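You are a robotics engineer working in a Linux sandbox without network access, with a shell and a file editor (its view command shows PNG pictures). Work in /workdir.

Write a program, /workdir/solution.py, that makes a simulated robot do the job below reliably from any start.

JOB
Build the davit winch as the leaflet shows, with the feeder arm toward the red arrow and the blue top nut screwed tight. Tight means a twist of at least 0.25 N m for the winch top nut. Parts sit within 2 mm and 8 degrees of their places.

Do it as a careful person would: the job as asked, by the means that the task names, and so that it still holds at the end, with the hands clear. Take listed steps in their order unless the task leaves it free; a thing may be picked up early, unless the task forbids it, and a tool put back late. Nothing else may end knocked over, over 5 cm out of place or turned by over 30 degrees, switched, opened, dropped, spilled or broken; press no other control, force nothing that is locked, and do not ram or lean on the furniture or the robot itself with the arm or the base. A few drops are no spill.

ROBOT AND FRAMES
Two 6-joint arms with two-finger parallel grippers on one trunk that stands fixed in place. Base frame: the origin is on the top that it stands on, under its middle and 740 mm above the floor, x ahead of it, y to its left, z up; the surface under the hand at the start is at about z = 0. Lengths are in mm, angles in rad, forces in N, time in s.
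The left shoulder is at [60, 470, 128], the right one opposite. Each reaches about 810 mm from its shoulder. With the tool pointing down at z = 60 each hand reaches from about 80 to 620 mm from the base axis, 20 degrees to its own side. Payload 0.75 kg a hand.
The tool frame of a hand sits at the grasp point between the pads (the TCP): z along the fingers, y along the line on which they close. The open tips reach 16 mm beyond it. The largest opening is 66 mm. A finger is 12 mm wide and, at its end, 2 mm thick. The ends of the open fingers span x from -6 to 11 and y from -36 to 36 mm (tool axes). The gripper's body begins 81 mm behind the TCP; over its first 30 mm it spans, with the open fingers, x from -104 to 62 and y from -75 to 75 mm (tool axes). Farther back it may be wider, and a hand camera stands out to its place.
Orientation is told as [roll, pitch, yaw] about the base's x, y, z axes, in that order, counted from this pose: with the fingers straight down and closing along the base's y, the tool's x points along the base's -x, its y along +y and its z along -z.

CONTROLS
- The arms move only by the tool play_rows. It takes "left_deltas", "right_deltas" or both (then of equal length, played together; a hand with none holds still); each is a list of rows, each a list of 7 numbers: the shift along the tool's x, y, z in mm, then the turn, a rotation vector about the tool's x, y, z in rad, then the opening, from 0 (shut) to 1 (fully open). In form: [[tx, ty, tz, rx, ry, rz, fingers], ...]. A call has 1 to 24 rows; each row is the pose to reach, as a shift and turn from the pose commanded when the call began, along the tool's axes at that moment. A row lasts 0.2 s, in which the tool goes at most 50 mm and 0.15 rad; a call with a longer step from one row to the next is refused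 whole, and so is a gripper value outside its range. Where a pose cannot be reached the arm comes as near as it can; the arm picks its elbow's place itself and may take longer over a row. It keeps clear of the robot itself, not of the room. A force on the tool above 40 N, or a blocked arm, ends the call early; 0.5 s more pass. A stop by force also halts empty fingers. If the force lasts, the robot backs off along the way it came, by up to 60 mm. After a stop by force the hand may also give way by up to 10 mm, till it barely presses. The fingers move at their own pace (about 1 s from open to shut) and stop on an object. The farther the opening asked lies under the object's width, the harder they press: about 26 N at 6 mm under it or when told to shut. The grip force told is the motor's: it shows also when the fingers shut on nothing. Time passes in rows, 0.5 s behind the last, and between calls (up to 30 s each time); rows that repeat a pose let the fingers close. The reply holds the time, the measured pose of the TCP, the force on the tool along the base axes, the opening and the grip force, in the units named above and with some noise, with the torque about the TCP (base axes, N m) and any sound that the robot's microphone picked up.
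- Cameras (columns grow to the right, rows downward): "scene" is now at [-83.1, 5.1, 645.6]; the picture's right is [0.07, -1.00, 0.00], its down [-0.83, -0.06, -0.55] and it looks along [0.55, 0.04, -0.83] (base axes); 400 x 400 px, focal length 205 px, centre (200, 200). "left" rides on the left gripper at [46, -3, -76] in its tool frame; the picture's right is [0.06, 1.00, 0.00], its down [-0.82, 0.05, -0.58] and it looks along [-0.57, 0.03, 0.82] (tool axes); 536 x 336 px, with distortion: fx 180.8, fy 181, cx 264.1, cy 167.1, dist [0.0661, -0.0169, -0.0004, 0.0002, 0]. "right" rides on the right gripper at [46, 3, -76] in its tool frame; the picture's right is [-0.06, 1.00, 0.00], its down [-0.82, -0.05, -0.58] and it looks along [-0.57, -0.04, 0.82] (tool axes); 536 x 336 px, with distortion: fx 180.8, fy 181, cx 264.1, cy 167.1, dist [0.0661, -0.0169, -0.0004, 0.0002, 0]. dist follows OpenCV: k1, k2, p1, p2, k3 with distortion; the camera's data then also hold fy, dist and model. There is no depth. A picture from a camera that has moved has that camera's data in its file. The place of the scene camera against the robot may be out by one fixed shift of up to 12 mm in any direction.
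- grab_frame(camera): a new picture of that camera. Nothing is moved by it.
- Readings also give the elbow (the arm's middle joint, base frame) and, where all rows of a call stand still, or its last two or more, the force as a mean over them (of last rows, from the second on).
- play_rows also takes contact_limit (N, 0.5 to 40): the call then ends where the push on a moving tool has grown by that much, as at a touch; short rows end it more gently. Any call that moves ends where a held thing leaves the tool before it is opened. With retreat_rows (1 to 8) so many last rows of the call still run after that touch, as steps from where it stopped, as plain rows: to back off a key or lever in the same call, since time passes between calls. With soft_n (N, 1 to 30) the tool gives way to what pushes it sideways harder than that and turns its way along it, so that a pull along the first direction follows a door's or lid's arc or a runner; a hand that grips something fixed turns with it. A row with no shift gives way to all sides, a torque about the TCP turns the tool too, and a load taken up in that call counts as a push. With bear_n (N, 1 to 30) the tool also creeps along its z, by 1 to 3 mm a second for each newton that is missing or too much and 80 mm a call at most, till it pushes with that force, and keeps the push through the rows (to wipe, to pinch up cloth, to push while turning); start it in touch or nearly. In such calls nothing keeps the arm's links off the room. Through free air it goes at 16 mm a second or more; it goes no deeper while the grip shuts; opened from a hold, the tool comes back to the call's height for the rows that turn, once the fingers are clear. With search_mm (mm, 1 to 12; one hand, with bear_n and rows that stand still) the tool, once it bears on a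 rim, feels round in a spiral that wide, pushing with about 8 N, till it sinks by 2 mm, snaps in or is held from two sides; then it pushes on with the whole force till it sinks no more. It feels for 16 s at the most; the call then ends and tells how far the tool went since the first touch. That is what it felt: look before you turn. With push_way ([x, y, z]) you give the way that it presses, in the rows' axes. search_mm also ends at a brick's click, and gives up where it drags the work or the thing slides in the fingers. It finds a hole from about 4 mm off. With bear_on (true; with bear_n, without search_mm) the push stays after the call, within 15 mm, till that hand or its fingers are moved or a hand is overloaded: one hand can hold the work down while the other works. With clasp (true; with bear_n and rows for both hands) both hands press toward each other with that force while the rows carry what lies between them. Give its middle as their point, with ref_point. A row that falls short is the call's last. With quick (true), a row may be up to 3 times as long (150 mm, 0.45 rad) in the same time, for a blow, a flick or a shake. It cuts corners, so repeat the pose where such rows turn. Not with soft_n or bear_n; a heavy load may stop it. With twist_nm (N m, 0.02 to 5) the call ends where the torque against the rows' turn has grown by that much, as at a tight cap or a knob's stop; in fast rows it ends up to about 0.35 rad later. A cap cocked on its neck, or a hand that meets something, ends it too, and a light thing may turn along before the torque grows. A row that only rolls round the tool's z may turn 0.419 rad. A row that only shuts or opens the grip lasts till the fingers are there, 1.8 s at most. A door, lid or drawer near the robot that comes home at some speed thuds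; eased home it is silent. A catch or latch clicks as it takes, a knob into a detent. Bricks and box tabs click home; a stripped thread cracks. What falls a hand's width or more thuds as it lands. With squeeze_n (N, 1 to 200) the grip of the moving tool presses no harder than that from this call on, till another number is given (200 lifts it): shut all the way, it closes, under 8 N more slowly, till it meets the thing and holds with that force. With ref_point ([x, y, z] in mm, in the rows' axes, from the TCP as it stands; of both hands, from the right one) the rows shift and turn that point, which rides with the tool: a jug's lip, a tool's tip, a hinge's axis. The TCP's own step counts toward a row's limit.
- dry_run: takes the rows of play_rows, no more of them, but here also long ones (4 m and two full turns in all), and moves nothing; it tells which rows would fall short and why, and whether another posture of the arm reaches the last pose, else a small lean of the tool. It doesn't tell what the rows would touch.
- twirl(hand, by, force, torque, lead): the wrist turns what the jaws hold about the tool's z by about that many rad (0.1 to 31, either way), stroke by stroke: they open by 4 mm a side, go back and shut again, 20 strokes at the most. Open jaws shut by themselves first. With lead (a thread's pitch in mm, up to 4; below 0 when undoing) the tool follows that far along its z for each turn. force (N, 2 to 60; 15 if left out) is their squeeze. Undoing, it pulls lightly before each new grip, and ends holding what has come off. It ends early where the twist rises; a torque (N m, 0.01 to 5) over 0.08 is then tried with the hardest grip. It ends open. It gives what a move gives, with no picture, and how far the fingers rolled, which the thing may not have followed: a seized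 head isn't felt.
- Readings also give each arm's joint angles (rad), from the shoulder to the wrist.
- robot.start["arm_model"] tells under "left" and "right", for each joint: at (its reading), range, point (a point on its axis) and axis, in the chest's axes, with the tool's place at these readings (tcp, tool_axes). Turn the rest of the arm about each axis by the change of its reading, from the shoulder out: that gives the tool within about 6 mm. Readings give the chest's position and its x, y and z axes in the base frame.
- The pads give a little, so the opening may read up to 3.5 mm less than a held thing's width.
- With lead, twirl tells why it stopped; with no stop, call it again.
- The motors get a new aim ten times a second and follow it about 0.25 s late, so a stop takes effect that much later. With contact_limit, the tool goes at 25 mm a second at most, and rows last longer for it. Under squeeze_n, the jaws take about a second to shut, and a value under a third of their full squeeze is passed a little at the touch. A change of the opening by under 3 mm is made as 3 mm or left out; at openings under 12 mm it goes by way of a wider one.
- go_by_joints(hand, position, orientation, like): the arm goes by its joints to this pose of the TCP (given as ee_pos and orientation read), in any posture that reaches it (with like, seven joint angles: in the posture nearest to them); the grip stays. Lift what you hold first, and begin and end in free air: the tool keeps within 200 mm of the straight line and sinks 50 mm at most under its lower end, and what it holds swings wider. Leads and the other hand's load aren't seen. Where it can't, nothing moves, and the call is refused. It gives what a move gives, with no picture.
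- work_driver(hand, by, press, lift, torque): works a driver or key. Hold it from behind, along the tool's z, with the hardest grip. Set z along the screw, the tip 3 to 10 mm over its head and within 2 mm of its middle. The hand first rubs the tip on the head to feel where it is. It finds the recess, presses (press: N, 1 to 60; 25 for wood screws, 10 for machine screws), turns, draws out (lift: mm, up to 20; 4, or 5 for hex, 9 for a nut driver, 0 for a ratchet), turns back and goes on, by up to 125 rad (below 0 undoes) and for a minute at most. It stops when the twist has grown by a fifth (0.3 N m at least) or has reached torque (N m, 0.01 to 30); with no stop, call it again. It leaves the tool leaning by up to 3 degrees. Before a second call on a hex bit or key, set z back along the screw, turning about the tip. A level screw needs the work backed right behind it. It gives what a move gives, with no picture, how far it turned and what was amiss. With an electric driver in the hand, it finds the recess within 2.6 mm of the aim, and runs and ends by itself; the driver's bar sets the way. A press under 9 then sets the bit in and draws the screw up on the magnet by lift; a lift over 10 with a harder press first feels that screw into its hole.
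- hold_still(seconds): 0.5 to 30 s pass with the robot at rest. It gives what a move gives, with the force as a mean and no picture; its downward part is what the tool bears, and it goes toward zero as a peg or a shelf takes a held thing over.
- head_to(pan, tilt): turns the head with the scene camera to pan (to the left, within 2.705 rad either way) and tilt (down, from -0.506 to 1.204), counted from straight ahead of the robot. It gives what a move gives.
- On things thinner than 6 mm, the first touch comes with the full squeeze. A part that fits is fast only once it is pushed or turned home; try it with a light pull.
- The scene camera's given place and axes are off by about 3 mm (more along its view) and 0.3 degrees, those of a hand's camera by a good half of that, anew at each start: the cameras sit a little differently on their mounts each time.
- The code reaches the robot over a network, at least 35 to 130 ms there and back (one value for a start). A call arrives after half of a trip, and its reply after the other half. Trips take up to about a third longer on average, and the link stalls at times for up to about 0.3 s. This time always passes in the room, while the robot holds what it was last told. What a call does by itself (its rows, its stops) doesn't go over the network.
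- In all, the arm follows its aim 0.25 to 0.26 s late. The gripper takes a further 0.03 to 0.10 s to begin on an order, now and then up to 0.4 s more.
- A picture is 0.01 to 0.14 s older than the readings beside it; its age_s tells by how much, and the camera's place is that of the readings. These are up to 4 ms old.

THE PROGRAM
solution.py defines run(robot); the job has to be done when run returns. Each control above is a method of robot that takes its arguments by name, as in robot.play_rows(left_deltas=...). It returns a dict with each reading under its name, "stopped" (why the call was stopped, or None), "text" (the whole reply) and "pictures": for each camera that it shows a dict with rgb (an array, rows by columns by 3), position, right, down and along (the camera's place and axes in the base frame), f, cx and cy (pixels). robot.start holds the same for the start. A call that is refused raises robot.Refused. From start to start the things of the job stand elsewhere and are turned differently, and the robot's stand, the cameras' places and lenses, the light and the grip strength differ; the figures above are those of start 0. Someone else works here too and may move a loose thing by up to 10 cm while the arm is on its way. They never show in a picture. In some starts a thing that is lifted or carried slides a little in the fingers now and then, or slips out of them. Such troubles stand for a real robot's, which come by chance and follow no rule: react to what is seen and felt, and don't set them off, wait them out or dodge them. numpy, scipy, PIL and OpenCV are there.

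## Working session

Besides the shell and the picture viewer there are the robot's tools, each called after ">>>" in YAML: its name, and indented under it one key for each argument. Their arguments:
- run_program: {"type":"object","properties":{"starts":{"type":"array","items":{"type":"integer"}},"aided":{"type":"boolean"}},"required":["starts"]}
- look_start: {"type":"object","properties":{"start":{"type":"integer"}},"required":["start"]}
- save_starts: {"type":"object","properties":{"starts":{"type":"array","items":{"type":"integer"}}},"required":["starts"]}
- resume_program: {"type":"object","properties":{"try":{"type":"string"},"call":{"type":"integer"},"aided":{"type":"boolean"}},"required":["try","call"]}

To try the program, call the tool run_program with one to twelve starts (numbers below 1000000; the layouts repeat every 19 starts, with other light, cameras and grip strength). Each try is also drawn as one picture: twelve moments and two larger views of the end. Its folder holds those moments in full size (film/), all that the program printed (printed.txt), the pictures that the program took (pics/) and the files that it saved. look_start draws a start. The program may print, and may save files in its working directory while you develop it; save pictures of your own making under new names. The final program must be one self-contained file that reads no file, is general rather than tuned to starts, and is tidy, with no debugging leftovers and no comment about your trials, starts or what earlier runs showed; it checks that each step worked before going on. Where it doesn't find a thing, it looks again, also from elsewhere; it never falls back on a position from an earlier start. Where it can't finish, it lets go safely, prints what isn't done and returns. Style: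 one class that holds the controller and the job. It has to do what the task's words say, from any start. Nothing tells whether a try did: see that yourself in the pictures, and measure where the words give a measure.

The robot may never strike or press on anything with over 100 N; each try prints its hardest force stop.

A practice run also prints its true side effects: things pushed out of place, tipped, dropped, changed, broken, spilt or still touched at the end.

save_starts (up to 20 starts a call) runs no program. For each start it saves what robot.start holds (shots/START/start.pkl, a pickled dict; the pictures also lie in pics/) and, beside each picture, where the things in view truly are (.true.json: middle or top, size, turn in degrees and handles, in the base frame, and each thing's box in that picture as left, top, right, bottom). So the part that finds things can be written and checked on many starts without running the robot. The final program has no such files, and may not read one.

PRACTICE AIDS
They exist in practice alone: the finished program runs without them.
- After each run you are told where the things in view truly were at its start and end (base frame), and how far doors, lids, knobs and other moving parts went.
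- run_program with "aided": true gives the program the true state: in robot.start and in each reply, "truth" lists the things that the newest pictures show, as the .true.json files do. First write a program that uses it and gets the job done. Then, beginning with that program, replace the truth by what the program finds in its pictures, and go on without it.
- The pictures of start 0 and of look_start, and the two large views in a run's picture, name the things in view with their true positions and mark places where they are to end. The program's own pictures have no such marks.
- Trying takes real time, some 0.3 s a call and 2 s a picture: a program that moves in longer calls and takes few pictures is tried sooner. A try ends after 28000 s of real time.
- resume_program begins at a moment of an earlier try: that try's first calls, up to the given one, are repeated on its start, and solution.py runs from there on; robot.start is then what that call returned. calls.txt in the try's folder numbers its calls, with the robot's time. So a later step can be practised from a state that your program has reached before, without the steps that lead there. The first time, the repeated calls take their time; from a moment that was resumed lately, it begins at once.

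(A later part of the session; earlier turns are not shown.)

```bash
cd /workdir; cat dev/harness.py dev/build.py dev/lg.sh dev/off.py; ls dev runs runs/012*
```

```text
import pickle,time,os,traceback,copy
np.set_printoptions(precision=2,suppress=True,linewidth=200)
OPT=eval('dict(%s)'%CFG)
class Proxy:
    def __init__(s,r,n=0): s.r=r; s.start=r.start; s.Refused=r.Refused; s.n=n; s.t=0; s.view=None
    def __getattr__(s,k):
        def f(**kw):
            rep=getattr(s.r,k)(**kw); s.n+=1; s.t=rep.get('t',s.t)
            o={a:b for a,b in kw.items() if 'deltas' not in a and a!='camera'}
            if k!='grab_frame' and (o or rep.get('stopped') or 'short' in rep['text'] or 'note' in rep['text'].lower()):
                keys=[a for a in rep if a not in('stopped','text','pictures')]
                log('   CALL',k,{a:(np.round(b,2).tolist() if isinstance(b,list) else b) for a,b in o.items()},'| stopped:',rep.get('stopped'),'|',' '.join(l for l in rep['text'].split('\n') if not any(l.startswith(a+':') for a in keys)))
            return rep
        return f
P=None
def log(*a):
    with open('log.txt','a') as f: print('%4d %4.0f'%(P.n,P.t),*a,file=f)
    if a[0].startswith(('END','FAIL')): print(P.n,P.t,*a)
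_fit=fit_outline
def fit_outline(view,outline,*a,**k):
    r=_fit(view,outline,*a,**k)
    if hasattr(view,'marks'): view.marks.append((r.pose,outline(inverse(r.pose)[:3,3]),r.support,view.blind.copy()))
    return r
_observe=observe
def observe(arm,view,outline,place,spread,*a,**k):
    r=_observe(arm,view,outline,place,spread,*a,**k); observe.last=r; observe.support=view.marks[-1][2] if getattr(view,'marks',None) else 0
    return r
def flush():
    v=P.view; P.view=None
    if v is None or not OPT.get('draw',1): return
    sc=3; im=cv2.resize(v.rgb,None,fx=sc,fy=sc,interpolation=cv2.INTER_CUBIC); im=(255*(im/255.)**.7).astype(np.uint8)
    for i,(M,e,sup,v.blind) in enumerate(v.marks):
        if len(v.marks)>8 and sup<.5: continue
        Q=apply(M,e[:,:3]); uv=project(v,Q); ok=(Q[:,2]>15)&in_sight(v,uv)
        for u in uv[ok]: cv2.circle(im,tuple(np.round(((u+.5)*sc-.5)*4).astype(int).tolist()),3,[(0,255,255),(255,0,255),(255,255,0),(0,255,0)][i%4],-1,cv2.LINE_AA,2)
    os.makedirs('ov',exist_ok=True); cv2.imwrite('ov/%04d.jpg'%v.n,im[::-1,::-1,::-1],[1,88])
def deg(a): return np.round(np.degrees(a),1)
class Dev(Winch):
    def snap(s,name):
        d={k:v for k,v in s.__dict__.items() if k not in('robot',)}; d['reply']={k:v for k,v in s.reply.items() if k!='pictures'}
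        os.makedirs('st',exist_ok=True); pickle.dump((P.n,d),open('st/%s.pkl'%name,'wb')); log('SNAP',name)
    def look(s,arm):
        flush(); v=super().look(arm); v.marks=[]; v.n=P.n; P.view=v
        if OPT.get('keep',1):
            os.makedirs('vw',exist_ok=True); d={k:x for k,x in s.__dict__.items() if k not in('robot','reply')}
            pickle.dump((d,arm.name,{k:x for k,x in v.__dict__.items() if k not in('soft','blind')}),open('vw/%04d.pkl'%P.n,'wb'))
        return v
    ped=''
    def sight_pedestal(s,arm,view,first=None):
        a=s.tool(arm); ok=super().sight_pedestal(arm,view,first); r=observe.last
        s.ped='ped %s'%('%.2f/%d odd %.1f d %s'%(r.support,r.count,r.oddness,(s.tool(arm)-a)[:3,3].round(1)) if r else 'none %.2f'%observe.support)
        if not arm.held and s.floor!=MAT: log('  ',arm.name,s.ped)
        return ok
    def settle(s,arm,view,part,fit):
        a=part.place; t=s.tool(arm); super().settle(arm,view,part,fit)
        log('   part %.2f/%d odd %.1f'%(fit.support,fit.count,fit.oddness),'at',part.place[:2,3].round(1),deg(yaw_of(part.place)),'moved',(part.place-a)[:2,3].round(1),'arm',(s.tool(arm)-t)[:3,3].round(1),'|',s.ped)
    def nudge(s,arm,goal,point,*a,**k):
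        r=super().nudge(arm,goal,point,*a,**k); t=s.tool(arm)
        log('   nudge z %.1f miss'%apply(goal,point)[2],(apply(t,point)-apply(goal,point)).round(1),deg(to_vector(t@inverse(goal))[3:])); return r
    def straight(s,arm,goal,*a,**k):
        r=super().straight(arm,goal,*a,**k); t=s.tool(arm)
        log('   straight z %.1f miss'%goal[2,3],(t-goal)[:3,3].round(1),deg(to_vector(t@inverse(goal))[3:]),'F',s.reply[arm.name+'_force']); return r
    def travel(s,arm,goal,*a,**k):
        r=super().travel(arm,goal,*a,**k); log('   travel',arm.name,goal[:3,3].round(),'miss',(s.tool(arm)-goal)[:3,3].round(1)); return r
    def set_gap(s,arm,gap,**k):
        super().set_gap(arm,gap,**k); log('   gap',round(gap,1),'->',arm.gap,s.reply[arm.name+'_grasp_force'])
    def watch(s,arm,*a,**k):
        g=arm.grip; s.ped=''
        try: return super().watch(arm,*a,**k)
        finally:
            M=inverse(getattr(s,'goal',s.pedestal))@s.tool(arm)@arm.grip
            log('   watch',[round(m[2],2) for m in P.view.marks[:2]],'dgrip',(arm.grip-g)[:3,3].round(1),deg(to_vector(arm.grip@inverse(g))[3:]),'off',M[:3,3].round(1),deg(to_vector(M)[3:]),'|',s.ped)
    def bear(s,arm,*a,**k):
        t=s.tool(arm); r=super().bear(arm,*a,**k); log('   bore',(s.tool(arm)-t)[:3,3].round(1),'level %.1f'%s.level(arm),'F',s.reply[arm.name+'_force'],'cmd-read',(arm.command-arm.read)[:3,3].round(1)); return r
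    def plan(s,part,step):
        t=time.time(); r=super().plan(part,step); l=r[0]
        log('PLAN',part.kind,l.arm.name,'cost %.1f tilt'%l.cost,deg(l.tilt),'yaw',deg(wrap(yaw_of(part.place)+l.hold.yaw)),deg(wrap(yaw_of(r[1])+l.hold.yaw+l.turn)),'to',r[1][:3,3].round(),'%.1fs'%(time.time()-t)); return r
    def put(s,leg,part,goal,*a,**k):
        s.goal=goal@pose(rot(2,leg.turn)); r=super().put(leg,part,goal,*a,**k); o=observe.last
        log('PUT',part.kind,o and ('%.2f'%o.support,(inverse(s.goal)@o.place)[:3,3].round(1)),s.ped); return r
    def survey(s,*a,**k):
        n=len(s.loose); r=super().survey(*a,**k)
        for p in s.loose[n:]: log('   found',p.kind,p.place[:2,3].round(1),deg(yaw_of(p.place)),'%.2f %.2f'%(p.score,p.shade))
        return r
    def calibrate(s,arm,*a):
        super().calibrate(arm,*a); log('CAL',arm.name,(arm.errors[:11]*1000).round(),arm.errors[11:14].round(1),'ped',s.pedestal[:2,3].round(1),deg(yaw_of(s.pedestal)),'leaflet',s.leaflet[:2,3].round())
def run(robot):
    global P
    P=Proxy(robot); t0=time.time()
    try:
        if 'resume' in OPT:
            x=pickle.load(open('/workdir/runs/'+OPT['resume'],'rb'))
            P.n,d=x if len(x)==2 else (int(OPT['resume'][-8:-4]),dict(x[0],reply={}))
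            w=Dev.__new__(Dev); w.__dict__.update(d); w.robot=P
            for p in w.loose+w.fitted: p.form=SHAPES[p.kind]
        else:
            w=Dev(P); w.prepare()
        if 'code' in OPT: globals()['w']=w; exec(open('/workdir/dev/'+OPT['code']).read(),globals()); return
        for k in range(len(w.fitted),OPT.get('upto',18)):
            w.snap('%02d'%k)
            try: w.fit(STEPS[k])
            except Setback as e:
                log('FAIL',k,repr(e))
                if not OPT.get('goon'): raise
                for arm in w.arms:
                    if not arm.parked:
                        w.set_gap(arm,min(66,arm.gap+8)); arm.held=None; w.straight(arm,shifted(w.tool(arm),30*UP))
                part=min((p for p in w.loose if p.kind==STEPS[k].kind),key=lambda p:p.shade); w.loose=[p for p in w.loose if p is not part]; part.place=w.pedestal@STEPS[k].seat; w.fitted.append(part)
        w.snap('%02d'%len(w.fitted))
    except Exception as e: log('TRACE',traceback.format_exc()[-1500:]); log('FAIL',repr(e))
    finally: flush(); log('END wall %.0f'%(time.time()-t0))
import sys,glob,re
src=''.join(''.join(l for l in open(f) if '#DEV' not in l) for f in sorted(glob.glob('/workdir/src/[a-z]_*.py')))
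open('/workdir/dev/built.py','w').write(src)
if 'final' in sys.argv: open('/workdir/solution.py','w').write(src)
else: open('/workdir/solution.py','w').write(src+'\n\nCFG=%r\n'%(sys.argv[1] if len(sys.argv)>1 else '')+open('/workdir/dev/harness.py').read())
#!/bin/bash
# lg.sh run from to
awk -v a=${2:-0} -v b=${3:-99999} '$1+0>=a && $1+0<=b || $1+0==0' /workdir/runs/$1*/log.txt | sed 's/  */ /g; s/\[ /[/g; s/ \]/]/g; s/\. /  /g; s/\.\]/]/g; s/  */ /g; s/-0\([] ]\)/0\1/g; s/; the commanded pose is now the measured one//; s/CALL play_rows//; s/.push_way.: [^]]*\],*//; s/stopped: stopped in row//' | cut -c1-${W:-190}
import sys,glob,pickle,time; sys.path[:0]=['/workdir/dev','/workdir/src']
from built import *
import vis0
np.set_printoptions(precision=2,suppress=True,linewidth=200)
IDX=[0,1,3,4,5,6]
def toolpose(rep,h): return pose(Rotation.from_euler('xyz',rep[h+'_orientation']).as_matrix()@POINTING_DOWN,rep[h+'_ee_pos'])
def mkarm(S,h):
    a=arm_dimensions(S['arm_model'][h],np.array([0,0,128.])); a.name=h
    a.given=inverse(toolpose(S,h))@camera_pose(S['pictures'][h])
    r=fit_outline(make_view(S['pictures'][h]),lambda eye:finger_outline(66),inverse(a.given),spread_of([1.3,1.3,2],.002),(12,7,4,2,2),frame=np.eye(4))
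    a.mount=inverse(r.pose); a.errors=np.zeros(23); a.doubt=np.diag(ERROR_SPREAD**2); a.q=None
    return a
def mkview(a,p):
    v=make_view(p); v.read=v.camera@inverse(a.given); v.joints=joints_for(a,v.read)
    if v.joints is None: v.joints=np.array(p['rep'][a.name+'_joint angles'])[IDX]*([-1,1,1,-1,1,-1] if a.name=='left' else 1)
    mask_fingers(v,a.mount,p['rep'][a.name+'_finger_gap']); aim(a,v); return v
def aim(a,v): v.camera=true_pose(a,v.joints,v.read)[0]@a.mount
PED=upright([357.3,74.3,0],math.pi/4)
def overlay(v,items,sc=2):
    im=None
    for M,out in items:
        e=out(inverse(M)[:3,3]); P=apply(M,e[:,:3]); uv=project(v,P); ok=(P[:,2]>15)&in_sight(v,uv)
        im=vis0.draw({'rgb':v.rgb},uv[ok],sc,img=im)
    return im
def loadv(run,n):
    d,name,v=pickle.load(open(f'/workdir/runs/{run}/vw/{int(n):04d}.pkl','rb')); w=Winch.__new__(Winch); w.__dict__.update(d)
    for p in w.loose+w.fitted: p.form=SHAPES[p.kind]
    a=[a for a in w.arms if a.name==name][0]; v=Record(**v); v.soft=cv2.GaussianBlur(v.rgb.astype(np.float32),(0,0),.6); v.blind=np.zeros(v.rgb.shape[:2],np.uint8); mask_fingers(v,a.mount,a.gap)
    return w,a,v
def zoom(v,items,c=(264,122),h=40,S=400,blind=True):
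    sc=S/(2*h); im=cv2.warpAffine(v.rgb,np.array([[sc,0,(h-c[0])*sc],[0,sc,(h-c[1])*sc]]),(S,S),flags=cv2.INTER_CUBIC); im=(255*(im/255.)**.65).astype(np.uint8)
    for i,(M,out) in enumerate(items):
        e=out(inverse(M)[:3,3]); Q=apply(M,e[:,:3]); uv=project(v,Q); ok=(Q[:,2]>15)&(in_sight(v,uv) if blind else True)
        for u in uv[ok]: cv2.circle(im,tuple(np.round((u-c+h)*sc*4).astype(int).tolist()),5,[(0,255,255),(255,0,255),(255,255,0)][i%3],-1,cv2.LINE_AA,2)
    return np.ascontiguousarray(im[::-1,::-1])
def sheet(ims,cols=4,f='/tmp/m1.png'):
    ims=ims+[0*ims[0]]*(-len(ims)%cols); vis0.save(f,np.vstack([np.hstack(ims[i:i+cols]) for i in range(0,len(ims),cols)]))
dev:
__pycache__
base0.py
base1.py
build.py
built.py
crop.py
dims.py
dims2.py
fing.py
gn.py
harness.py
j1.py
j2.py
j3.py
kin.py
lg.sh
mont.py
off.py
p1.py
ped.pkl
ped0.py
ped1.py
ped2.pkl
ped2.py
ped3.py
poses1.py
t1.py
t2.py
t3.py
t4.py
t5.py
t6.py
t7.py
t8.py
v1.py
vis0.py
x1.py
x2.py

runs:
002_start1
003_start9
004_start9
005_start9
006_start4
007_start4
008_start14
008_start3
008_start5
009_start0
010_start0
011_start0
012_start0
013_start0

runs/012_start0:
calls.txt
film
film.png
log.txt
ov
pics
printed.txt
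solution.py
st
vw
```

```bash
cd /workdir; W=200 dev/lg.sh 012 31 150
```

```text
 31 91 left ped none 0.00
 31 91 found spacer [126.6 -128.9] 0.0 1.78 0.67
 31 91 found top nut [680.5 256] 14.9 1.75 0.03
 31 91 found thrust ring [235.5 -18.3] -0.0 1.57 -0.28
 31 91 found pawl [213.1 -241.5] 48.1 1.71 -0.18
 31 91 found bearing [127.4 -22.7] 0.0 1.57 -0.57
 31 91 found pawl [170.1 -199.1] 44.2 1.67 -0.36
 31 91 found jaw [546.2 119.7] -0.0 1.47 -0.65
 31 91 found bearing [180.8 -75.3] 0.0 1.54 -0.55
 31 91 found small gear [256.6 -198.6] 12.6 1.53 0.34
 31 91 found axle [300.2 -67.4] 0.0 1.61 -0.07
 31 91 found small gear [213.5 -156.4] 12.7 1.45 0.17
 31 91 found jaw [620.9 194.8] 0.0 1.28 0.24
 31 91 found feeder arm [579.7 304.2] 45.8 1.32 -0.01
 31 91 found drum [452.5 253.5] -0.0 1.24 0.30
 31 91 found spindle [183.1 40] -0.0 1.35 -0.06
 31 91 found axle [342.9 -109.2] -0.0 1.40 0.07
 31 91 found large gear [257.7 -110.3] 0.5 1.24 -0.44
 31 91 found large gear [300.8 -152.4] 0.7 1.18 -0.18
 31 91 SNAP 00
 31 91 PLAN pawl right cost 5.0 tilt 36.0 yaw 30.7 32.1 to [333 111 36] 0.3s
 32 102 travel left [390 480 300] miss [-3.2 -0.2 1.9]
 33 105 travel right [164 -204 85] miss [2.3 -0.7 2.6]
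 34 105 part 0.89/73 odd 0.7 at [172.5 -199.6] 45.2 moved [2.4 -0.5] arm [-0.3 -0.1 0.2] | ped none 0.00
 35 107 straight z 53.4 miss [1 0.6 1.1] [0.2 -0.6 -0.2] F [-0.4, 1.4, 4.9]
 35 107 nudge z 42.4 miss [1.1 0.6 1.1] [0.2 -0.6 -0.2]
 36 107 part 0.87/61 odd 1.1 at [172.6 -199.5] 45.3 moved [0.1 0] arm [-0.4 -0.2 -0.4] | ped none 0.00
 37 109 nudge z 28.9 miss [1.3 -0.4 -0.3] [0 -0.1 -0.2]
 38 109 part 0.99/69 odd 1.2 at [172.9 -199.3] 45.5 moved [0.2 0.2] arm [-0.2 0 -0.2] | ped none 0.00
 39 111 nudge z 24.9 miss [0.9 -0.4 0.4] [-0.5 -0.5 0]
 40 111 part 0.86/60 odd 0.9 at [173.1 -199.2] 45.4 moved [0.2 0.1] arm [-0.1 0.3 0.2] | ped none 0.00
 41 113 gap 0 -> 8.4 26.4
 42 114 straight z 51.2 miss [2 2.8 3.3] [0.8 -0.5 -0.2] F [1.4, -0.5, -7.4]
 43 114 watch [0.74, 0.98] dgrip [-0.2 0.6 0.1] [-1.3 1.1 -1.3] off [-329.3 -66.7 27.4] [0.8 0.1 1.1] | ped none 0.00
 44 118 travel right [326 106 95] miss [-2.7 0.9 -1.2]
 45 118 watch [0.9, 0.88] dgrip [0 0 0] [0 0 0] off [-1.6 3.6 30.9] [0.5 0.3 0.7] | ped 0.82/130 odd 1.2 d [-0.6 0.4 -0.1]
 46 120 nudge z 53.2 miss [-1.1 1.8 -0.4] [-0.1 0.1 0.4]
 47 120 watch [0.88, 0.94] dgrip [0 0 0] [0 0 0] off [0.2 2.2 16.4] [0.1 0.1 0.4] | ped 0.77/105 odd 0.6 d [-0.2 -0.1 -0.1]
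 48 122 nudge z 48.2 miss [0.2 0.6 -1.3] [-0.1 -0.2 0.1]
 49 122 watch [0.88, 0.75] dgrip [0 0 0] [0 0 0] off [0.6 0.4 10.7] [-0.1 -0.1 0.1] | ped 0.74/95 odd 1.3 d [-0.3 0.3 0]
 50 124 nudge z 45.2 miss [-0.2 0.4 1] [-0.1 -0.2 0.1]
 51 124 watch [0.93, 0.91] dgrip [0 0 0] [0 0 0] off [0.4 0.4 10] [-0.2 -0.1 0] | ped 0.77/96 odd 1.4 d [0.2 -0.2 0]
 52 142  {'bear_n': 8,  'search_mm': 3} | stopped: None | 
 52 142 bore [3.2 0.1 -11.3] level 34.9 F [-4.2, -8.9, 9.7] cmd-read [-5.3 -1.2 7.9]
 53 142 watch [0.29, 0.73] dgrip [-0.6 0.2 -0.4] [0.5 1.7 0.4] off [3.5 -0.8 -0.7] [0.8 -0.1 -0.1] | ped 0.69/77 odd 1.0 d [-0.4 0.2 -0.2]
 54 142 watch [0.8, 0.86] dgrip [0 0 0] [0 0 0] off [3.5 -0.8 -0.7] [0.8 -0.1 -0.1] | ped 0.68/76 odd 0.3 d [0 0 0]
 55 144 gap 15.5 -> 15.2 0.0
 56 146 straight z 86.6 miss [0.2 0 -25] [0.3 -0.3 1.2] F [-0.1, 3.1, -2.6]
 57 146 PUT pawl ('0.64', array([1.3, -0.2, 0])) ped 0.71/80 odd 0.9 d [0.2 0 -0.1]
 57 146 SNAP 01
 57 146 PLAN pawl right cost 0.1 tilt 10.0 yaw 34.6 124.6 to [409 -38 9] 5.3s
 58 156 travel right [212 -244 85] miss [7.1 -7.8 -24.3]
 59 156 part 0.69/43 odd 0.6 at [214.6 -240.8] 45.5 moved [1.5 0.7] arm [-0.2 0 0] | ped none 0.00
 60 158  {} |  7 (right hand): the force on the tool passed its limit at 50 N (the readings are from after the stop) | 
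 60 158 nudge z 40.9 miss [2.7 -11.8 -6.8] [-1.9 1.3 0.9]
 61 158 part 0.83/35 odd 1.5 at [214.5 -240.4] 47.1 moved [0 0.4] arm [-0.1 -0.1 0.2] | ped none 0.00
 62 160 nudge z 27.4 miss [-0.7 2.6 -0.1] [0.2 0.4 0.9]
 63 160 FAIL 1 Setback('the part is not where it was')
 64 162 gap 31.3 -> 31.2 0.0
 65 163 straight z 68.4 miss [1.2 2.5 4.1] [0.7 -0.5 0] F [0.4, 0.5, -7.3]
 65 163 SNAP 02
 65 163 PLAN axle left cost 1.2 tilt 20.0 yaw -60.0 -94.4 to [384 112 36] 2.9s
 66 169 travel right [390 -480 300] miss [-0.7 1.8 1.4]
 67 174 travel left [300 -66 97] miss [-2.6 0.1 -2.3]
 68 174 part 0.72/59 odd 0.3 at [300.3 -66.7] 0.0 moved [0.1 0.6] arm [-0.1 0.1 -0.2] | ped none 1.00
 69 176 nudge z 53.2 miss [-0.3 1.7 2] [0 -1.1 0.4]
 70 176 part 0.75/60 odd 0.5 at [300.4 -66.8] 0.0 moved [0.1 -0.1] arm [-0.1 0.1 -0.1] | ped none 0.96
 71 178 nudge z 32.6 miss [-0.3 0.8 -1.8] [0.5 -0.7 0.8]
 72 178 part 0.67/53 odd 0.4 at [300.3 -66.7] 0.0 moved [0 0.2] arm [0 0 -0.1] | ped none 1.00
 73 180 nudge z 28.6 miss [0.3 -0.6 2.1] [0.3 -0.8 0.4]
 74 180 part 0.74/59 odd 1.2 at [300.5 -66.6] 0.0 moved [0.1 0.1] arm [-0.2 0 -0.1] | ped none 0.87
 75 182 nudge z 28.6 miss [-0.4 0.1 -2.6] [0.4 -0.7 0.3]
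 76 182 part 0.71/54 odd 0.4 at [300.4 -66.6] 0.0 moved [0 0] arm [0 0.1 -0.1] | ped none 0.93
 77 184 nudge z 28.6 miss [-0.5 0.9 -2.3] [0.8 -0.6 0.4]
 78 184 part 0.68/52 odd 0.6 at [300.4 -66.6] 0.0 moved [0 0] arm [0.1 0 0.1] | ped none 1.00
 79 186 gap 0 -> 6.8 26.4
 80 187 straight z 64.4 miss [-0.2 0.2 -5.6] [0.3 0.2 0] F [1.3, -4.7, -6.4]
 81 187 watch [0.75, 0.79] dgrip [0.2 -0.1 0.2] [0 -0.1 0] off [-149 -101.5 -5.4] [0.1 0.1 -45.5] | ped none 0.90
 82 192 travel left [384 113 99] miss [-0.5 -1.5 2.7]
 83 192 watch [0.7, 0.68] dgrip [0 0 0] [0 0 0] off [1 -1.5 35.5] [0 -0.4 -0.2] | ped 0.93/154 odd 1.6 d [-0.8 -0.5 -0.7]
 84 194 nudge z 55.2 miss [-1.2 -1.8 0.9] [-0.3 -0.4 -0.5]
 85 194 watch [0.45, 0.5] dgrip [0 0 0] [0 0 0] off [0.7 -1.5 19.5] [0 -0.4 -0.5] | ped 0.92/126 odd 0.9 d [-0.2 0 -0.2]
 86 195 nudge z 50.2 miss [-1.2 -0.5 0.1] [0.3 0 -0.2]
 87 195 watch [0.6, 0.67] dgrip [0 0 0] [0 0 0] off [-0.1 -0.3 13.8] [0.3 0.2 -0.2] | ped 0.94/117 odd 0.7 d [0.1 0.1 0]
 88 197 nudge z 47.2 miss [0.1 -0.8 1.4] [0.2 -0.2 0.1]
 89 197 watch [0.6, 0.65] dgrip [0 0 0] [0 0 0] off [1.1 0 12] [0.3 0 0.2] | ped 0.97/120 odd 1.2 d [-0.2 -0.2 -0.1]
 90 199 nudge z 47.2 miss [-2.1 0.4 -1.3] [0.5 0.3 -0.1]
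 91 199 watch [0.5, 0.55] dgrip [0 0 0] [0 0 0] off [-1.3 -0.1 9.7] [0.4 0.6 -0.1] | ped 0.94/112 odd 0.5 d [0 0.1 -0.1]
 92 201 nudge z 47.2 miss [-3.2 -0.9 -0.3] [-0.2 0.8 -0.8]
 93 201 watch [0.65, 0.83] dgrip [0 0 0] [0 0 0] off [-1.4 -1.9 10.4] [-0.7 0.6 -0.8] | ped 0.93/119 odd 0.6 d [0 0 -0.1]
 94 203 nudge z 47.2 miss [-0.6 -0.3 -1] [-0.3 0.3 -0.5]
 95 203 watch [0.74, 0.6] dgrip [0 0 0] [0 0 0] off [0.2 -0.2 9.5] [-0.3 0.2 -0.5] | ped 0.97/113 odd 0.6 d [-0.1 -0.1 0.1]
 96 221  {'bear_n': 8,  'search_mm': 3} | stopped: None | 
 96 221 bore [-1.5 -2.6 -9.9] level 35.7 F [-3.3, 12.3, 8.2] cmd-read [2.6 3.9 8.3]
 97 221 watch [0.0, 1.0] dgrip [1.8 0 -0.8] [0 9.2 0.2] off [0.4 -0.9 -0.9] [8.2 3.8 1.5] | ped 0.95/99 odd 0.8 d [-0.2 -0.2 -0.2]
 98 221 watch [1.0, 1.0] dgrip [0 0 0] [0 0 0] off [0.4 -0.9 -1] [8.2 3.9 1.5] | ped 0.95/98 odd 0.3 d [0 0 0]
 99 224 gap 14 -> 13.9 0.1
 100 226 straight z 89.8 miss [-4.2 -1.3 -20.3] [0.5 -0.2 2.2] F [3.2, 1.3, -9.8]
 101 226 PUT axle ('0.71', array([0.6, 0.4, 0])) ped 0.90/123 odd 0.8 d [0.1 0 0]
 101 226 SNAP 03
 101 226 PLAN axle right cost 1.2 tilt 20.0 yaw 70.0 65.6 to [333 60 36] 2.4s
 102 233 travel left [390 480 300] miss [-25.1 -15.4 -12.4]
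 103 237 travel right [343 -110 97] miss [0.8 -1.3 0.7]
 104 237 part 0.84/69 odd 0.4 at [342.8 -109.6] -0.0 moved [-0.2 -0.4] arm [0 0 0] | ped 0.89/70 odd 1.3 d [-0.5 -0.1 -0.7]
 105 239 straight z 65.0 miss [0 -0.6 -1.5] [-0.1 0.2 0] F [-1.4, -1.9, 1.9]
 105 239 nudge z 53.2 miss [0 -0.7 -1.5] [-0.1 0.2 0]
 106 239 part 0.85/70 odd 0.7 at [342.9 -109.6] -0.0 moved [0.2 0] arm [-0.1 0 0] | ped 0.82/66 odd 0.8 d [-0.2 -0.1 -0.3]
 107 241 nudge z 32.6 miss [0.2 0.1 0.9] [-0.1 0.3 0]
 108 241 part 0.85/70 odd 0.9 at [342.8 -109.6] -0.0 moved [-0.1 0] arm [0.1 0 0.1] | ped 0.81/64 odd 1.0 d [0.1 -0.2 -0.5]
 109 243 nudge z 28.6 miss [-0.8 -0.1 -0.7] [-0.2 0.3 0.1]
 110 243 part 0.90/71 odd 1.4 at [342.9 -109.6] -0.0 moved [0.1 0] arm [-0.2 0 0] | ped 0.87/66 odd 1.2 d [0 0.1 -0.2]
 111 244 nudge z 28.6 miss [-1.5 -0.2 -3.1] [-0.4 0.6 -0.2]
 112 244 part 0.84/64 odd 1.1 at [343 -109.6] -0.0 moved [0.1 0] arm [-0.1 0 0] | ped 0.78/59 odd 0.3 d [0.1 0.1 0]
 113 246 nudge z 28.6 miss [-0.7 0.7 -3] [-0.2 0.4 0]
 114 246 part 0.84/65 odd 0.5 at [343 -109.6] -0.0 moved [0 0] arm [0 0 0.1] | ped 0.64/49 odd 0.3 d [0.1 0 0]
 115 248 gap 0 -> 6.6 25.8
 116 250 straight z 62.2 miss [-1 0.9 -2.3] [0 0.3 0.1] F [0.0, 0.1, -6.4]
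 117 250 watch [0.94, 0.93] dgrip [-0.5 0 0] [0 -0.3 0] off [89.7 -205.3 -4.2] [0.3 0.2 34.5] | ped none 0.90
 118 253 travel right [333 58 98] miss [-1.7 0.6 -1.2]
 119 253 watch [0.75, 0.75] dgrip [0 0 0] [0 0 0] off [-2.7 0.2 31.9] [-0.2 0.2 0.1] | ped 0.85/111 odd 1.1 d [-0.3 0.6 -0.2]
 120 255 nudge z 55.2 miss [-1.8 0 -1.6] [-0.3 0.2 0]
 121 255 watch [0.88, 0.82] dgrip [0 0 0] [0 0 0] off [-2.2 -0.4 17.1] [-0.3 0.2 -0.2] | ped 0.84/94 odd 0.9 d [0 0.2 -0.2]
 122 257 nudge z 50.2 miss [-0.3 -0.3 -1.4] [-0.5 -0.2 -0.1]
 123 257 watch [0.88, 0.94] dgrip [0 0 0] [0 0 0] off [-0.6 -0.7 12.5] [-0.3 -0.2 -0.2] | ped 0.83/85 odd 0.6 d [0.1 -0.1 -0.2]
 124 258 nudge z 47.2 miss [-0.2 -0.2 0.9] [-0.4 -0.2 -0.2]
 125 258 watch [0.88, 0.82] dgrip [0 0 0] [0 0 0] off [-0.5 -0.5 11.9] [-0.3 -0.2 -0.2] | ped 0.87/90 odd 0.5 d [0.1 0 0.1]
 126 277  {'bear_n': 8,  'search_mm': 3} | stopped: None | 
 126 277 bore [1.7 1.4 -12.3] level 35.6 F [6.7, 9.0, 11.6] cmd-read [-1.2 -1.4 13.2]
 127 277 watch [0.29, 1.0] dgrip [-1.2 -0.1 -0.7] [-0.1 -2.4 -0.1] off [1.2 2.7 0.4] [3.6 -1.7 0.5] | ped 0.76/69 odd 0.9 d [-0.4 0.2 0]
 128 277 watch [1.0, 0.86] dgrip [0 0 0] [0 0 0] off [1.2 2.7 0.4] [3.6 -1.7 0.5] | ped 0.81/74 odd 0.2 d [0 0 0]
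 129 279 gap 14 -> 13.6 0.1
 130 281 straight z 88.7 miss [-5 -0.4 -25.3] [-0.3 -0.1 -0.1] F [2.1, 2.5, -4.9]
 131 281 PUT axle ('0.55', array([0.5, 0.9, 0])) ped 0.83/86 odd 0.7 d [0.2 0 0]
 131 281 SNAP 04
 131 281 PLAN large gear left cost 0.8 tilt 28.0 yaw -70.2 -115.2 to [384 112 45] 0.9s
 132 287 travel right [390 -480 300] miss [-9.5 0 -21.4]
 133 292 travel left [257 -108 77] miss [-16.3 -16.8 -15.2]
 134 292 part 1.00/80 odd 0.4 at [258.5 -109.5] 0.5 moved [0.8 0.8] arm [0 0.1 -0.3] | ped none 0.00
 135 294 nudge z 33.0 miss [5.5 -11 1.1] [-0.4 -5 5.9]
 136 294 part 0.99/79 odd 0.5 at [258.5 -109.3] 0.6 moved [0 0.1] arm [-0.1 0 -0.3] | ped none 0.00
 137 297 nudge z 21.0 miss [-18.9 -8.6 4.7] [1.4 0.2 -0.4]
 138 297 part 0.98/61 odd 0.5 at [258.4 -109.3] 0.6 moved [-0.1 0.1] arm [0 0.1 -0.3] | ped none 0.00
 139 299 nudge z 17.0 miss [3.2 -10.7 15.6] [-0.2 -4.3 5.4]
 140 299 part 1.00/80 odd 0.3 at [258.4 -109.3] 0.6 moved [0 0] arm [-0.1 0.1 -0.2] | ped none 0.00
 141 301 nudge z 17.0 miss [5.4 -10.5 15.9] [-0.4 -4.6 6.3]
 142 301 part 0.99/79 odd 0.4 at [258.4 -109.2] 0.6 moved [0 0] arm [0.1 0 0.1] | ped none 0.00
 143 303 nudge z 17.0 miss [6.2 -8.4 14.4] [0.2 -4.9 6.2]
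 144 303 part 1.00/80 odd 0.6 at [258.4 -109.2] 0.6 moved [0 0] arm [-0.1 0 0] | ped none 0.00
 145 305 gap 0 -> 0.0 19.7
 145 305 FAIL 4 Setback('the fingers missed the part')
 146 306 gap 8.0 -> 7.9 0.1
 147 308 straight z 70.5 miss [6.8 -4.8 -9.8] [-0.3 -0.3 2.6] F [-2.4, 7.6, -3.6]
 147 308 SNAP 05
 147 308 PLAN large gear right cost 0.7 tilt 28.0 yaw 155.0 64.8 to [333 60 45] 1.1s
 148 314 travel left [390 480 300] miss [-29.8 -15.6 -15.7]
 150 321 travel right [303 -154 77] miss [-4.6 -2.5 -22.8]
```

```bash
cd /workdir; cat dev/x2.py; W=400 dev/lg.sh 013; tail -8 runs/013*/calls.txt | cut -c1-300
```

```text
arm=w.arms[1]; w.goal=w.pedestal@STEPS[0].seat
def show(t): log(t,'read',arm.read[:3,3].round(1),'cmd',arm.command[:3,3].round(1),'level %.1f'%w.level(arm),w.reply['right_force'])
w.play(arm,[arm.command]); show('start')
r=w.robot.dry_run(right_deltas=[[0,0,0,0,0,0,0]]); log('DRY',r['text'],list(r))
down=list(map(float,-arm.command[2,:3]))
for k in range(3):
    w.play(arm,[arm.command]*8,bear_n=5,push_way=down); show('bear')
log(w.reply['text'])
for k in range(2): w.play(arm,[arm.command]*3); show('still')
r=w.robot.dry_run(right_deltas=[[0,0,-300,0,0,0,0],[0,0,900,0,0,0,0]]); log('DRY',r['text'])
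try:
    w.reply=w.robot.go_by_joints(hand='right',position=w.reply['right_ee_pos'],orientation=w.reply['right_orientation']); w.read(arm); arm.command=arm.read; show('joints')
except Exception as e: log('refused',e)
w.play(arm,[arm.command]*3); show('still')
w.watch(arm)
w.straight(arm,shifted(w.tool(arm),12*UP))
w.watch(arm)
w.straight(arm,shifted(w.tool(arm),np.array([2.5,-2.5,0])))
w.watch(arm)
w.play(arm,[arm.command]*8,bear_n=5,push_way=down); show('bear')
w.watch(arm)
w.play(arm,[arm.command]*3,bear_n=5,push_way=down,search_mm=4); show('search'); log(w.reply['text'])
w.watch(arm)
 52 125 start read [337.4 79.1 66.1] cmd [336 78.1 62.7] level 46.0 [0.0, 3.1, 1.6]
 53 125 DRY every row is in reach ['stopped', 'text', 'every row is in reach', 'pictures']
 54 127  {'bear_n': 5, } | stopped: None | 
 54 127 bear read [339.6 79.5 56.2] cmd [336 78.1 62.7] level 36.1 [-0.7, -0.6, 7.5]
 55 129  {'bear_n': 5, } | stopped: None | 
 55 129 bear read [339.8 79.8 56.2] cmd [336 78.1 62.7] level 36.1 [0.6, 4.4, 7.4]
 56 132  {'bear_n': 5, } | stopped: None | 
 56 132 bear read [339.8 79.8 56.1] cmd [336 78.1 62.7] level 36.0 [1.3, 3.4, 7.6]
 56 132 t: 131.6
left_ee_pos: [387.7, 468.8, 300.4]
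left_orientation: [-0.016, -0.185, 0.04]
left_force: [3.0, -0.5, 0.8]
left_mean force: [2.75, 0.1, 0.96]
left_ft_torque: [-0.06, 0.01, 0.0]
left_finger_gap: 66.0
left_grasp_force: 0.0
left_joint angles: [-0.002, -0.204, 0.0, 1.564, 0.009, 1.597, 0.037]
left_elbow: [58.1, 470.0, 434.0]
right_ee_pos: [339.8, 79.8, 56.1]
right_orientation: [-0.045, -0.614, 0.515]
right_force: [1.3, 3.4, 7.6]
right_mean force: [1.43, 4.07, 8.48]
right_ft_torque: [-0.2, 0.13, -0.16]
right_finger_gap: 8.4
right_grasp_force: 26.2
right_joint angles: [1.234, 0.733, 0.0, 1.148, -0.562, 0.885, 1.012]
right_elbow: [140.9, -239.0, 311.0]
right joints allow a turn about the tool's z of: [1.92, -4.014]
chest position: [-0.0, 0.1, 128.0]
chest axes: [[1.0, 0.0, 0.0001], [0.0, 1.0, 0.0], [-0.0001, 0.0, 1.0]]
head pan, tilt: [0.066, 0.986]
 57 133 still read [339.8 79.8 56.1] cmd [336 78.1 62.7] level 36.0 [0.2, 4.4, 7.5]
 58 134 still read [339.9 79.8 56.1] cmd [336 78.1 62.7] level 36.0 [1.2, 3.1, 8.3]
 59 134 CALL dry_run {} | stopped: None | 
 59 134 DRY right hand would fall short: row 2 (row 2: joint 2 at its end (1 is at the shoulder); short by 753.0 mm and 0.0 rad; no clear posture reaches the last pose from here)
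 60 135 CALL go_by_joints {'hand': 'right', 'position': [339.9, 79.8, 56.1], 'orientation': [-0.04, -0.61, 0.52]} | stopped: None | 
 60 135 joints read [339.9 79.9 56.2] cmd [339.9 79.9 56.2] level 36.1 [-1.7, -1.9, 8.1]
 61 136 still read [339.9 79.9 56.2] cmd [339.9 79.9 56.2] level 36.1 [-1.3, -2.0, 7.6]
 62 136 watch [1.0, 1.0] dgrip [0 0 0] [0 0 0] off [2.7 -0.4 -0.1] [-0.3 -0.9 0.2] | ped 0.70/78 odd 0.8 d [-0.4 0.3 -0.1]
 63 138 straight z 74.8 miss [-0.5 -0.4 -10.3] [-0.5 0.6 0] F [0.5, -3.9, -5.3]
 64 138 watch [0.94, 0.95] dgrip [0 0 0] [0 0 0] off [2.1 -0.6 1.3] [-0.2 -0.2 0.2] | ped 0.71/81 odd 1.2 d [0.3 -0.3 -0.1]
 65 140 straight z 64.3 miss [-2.3 2 -1.4] [0 -0.1 0.2] F [5.5, 14.6, 4.4]
 66 140 watch [1.0, 1.0] dgrip [0 0 0] [0 0 0] off [2.1 -0.7 -0.2] [-0.1 -0.2 0.4] | ped 0.69/78 odd 1.1 d [-0.1 0.1 -0.2]
 67 142  {'bear_n': 5, } | stopped: None | 
 67 142 bear read [339.9 79.2 56.2] cmd [340.6 77.3 62.4] level 35.7 [2.3, 8.7, 7.3]
 68 142 watch [1.0, 1.0] dgrip [0 0 0] [0 0 0] off [2.2 -0.7 -0.3] [0 -0.5 0.5] | ped 0.73/82 odd 1.2 d [-0.2 0.2 0.1]
 69 160  {'bear_n': 5,  'search_mm': 4} | stopped: None | 
 69 160 search read [340.9 78 55.8] cmd [340.6 77.3 62.4] level 36.0 [5.6, 7.9, 4.6]
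 69 160 t: 159.9
left_ee_pos: [387.2, 469.3, 301.1]
left_orientation: [-0.016, -0.187, 0.042]
left_force: [1.0, 0.1, 0.4]
left_mean force: [1.43, -0.04, 0.31]
left_ft_torque: [0.0, 0.0, -0.03]
left_finger_gap: 66.0
left_grasp_force: 0.1
left_joint angles: [-0.003, -0.206, 0.0, 1.564, 0.009, 1.597, 0.037]
left_elbow: [57.1, 470.1, 433.9]
right_ee_pos: [340.9, 78.0, 55.8]
right_orientation: [-0.009, -0.643, 0.541]
right_force: [5.6, 7.9, 4.6]
right_mean force: [1.2, 3.47, 8.0]
right_ft_torque: [0.4, -0.23, 0.09]
right_finger_gap: 8.4
right_grasp_force: 25.8
right_joint angles: [1.222, 0.695, 0.0, 1.232, -0.574, 0.78, 1.005]
right_elbow: [140.9, -246.9, 320.0]
right joints allow a turn about the tool's z of: [1.92, -4.014]
the right tool went since the first touch: [0.0, -1.1, -0.4]
chest position: [-0.0, 0.1, 128.0]
chest axes: [[1.0, 0.0, 0.0001], [0.0, 1.0, 0.0], [-0.0001, 0.0, 1.0]]
head pan, tilt: [0.066, 0.986]
 70 160 watch [0.79, 1.0] dgrip [-0.5 0.2 0] [0.8 0.4 0.9] off [2.8 -0.5 0] [1.1 -2.2 1.9] | ped 0.70/80 odd 1.1 d [-0.2 0.5 0]
 70 160 END wall 300
63 137.8 s play_rows
64 138.2 s grab_frame
65 139.8 s play_rows
66 140.1 s grab_frame
67 142.4 s play_rows
68 142.8 s grab_frame
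69 159.9 s play_rows
70 160.2 s grab_frame
```

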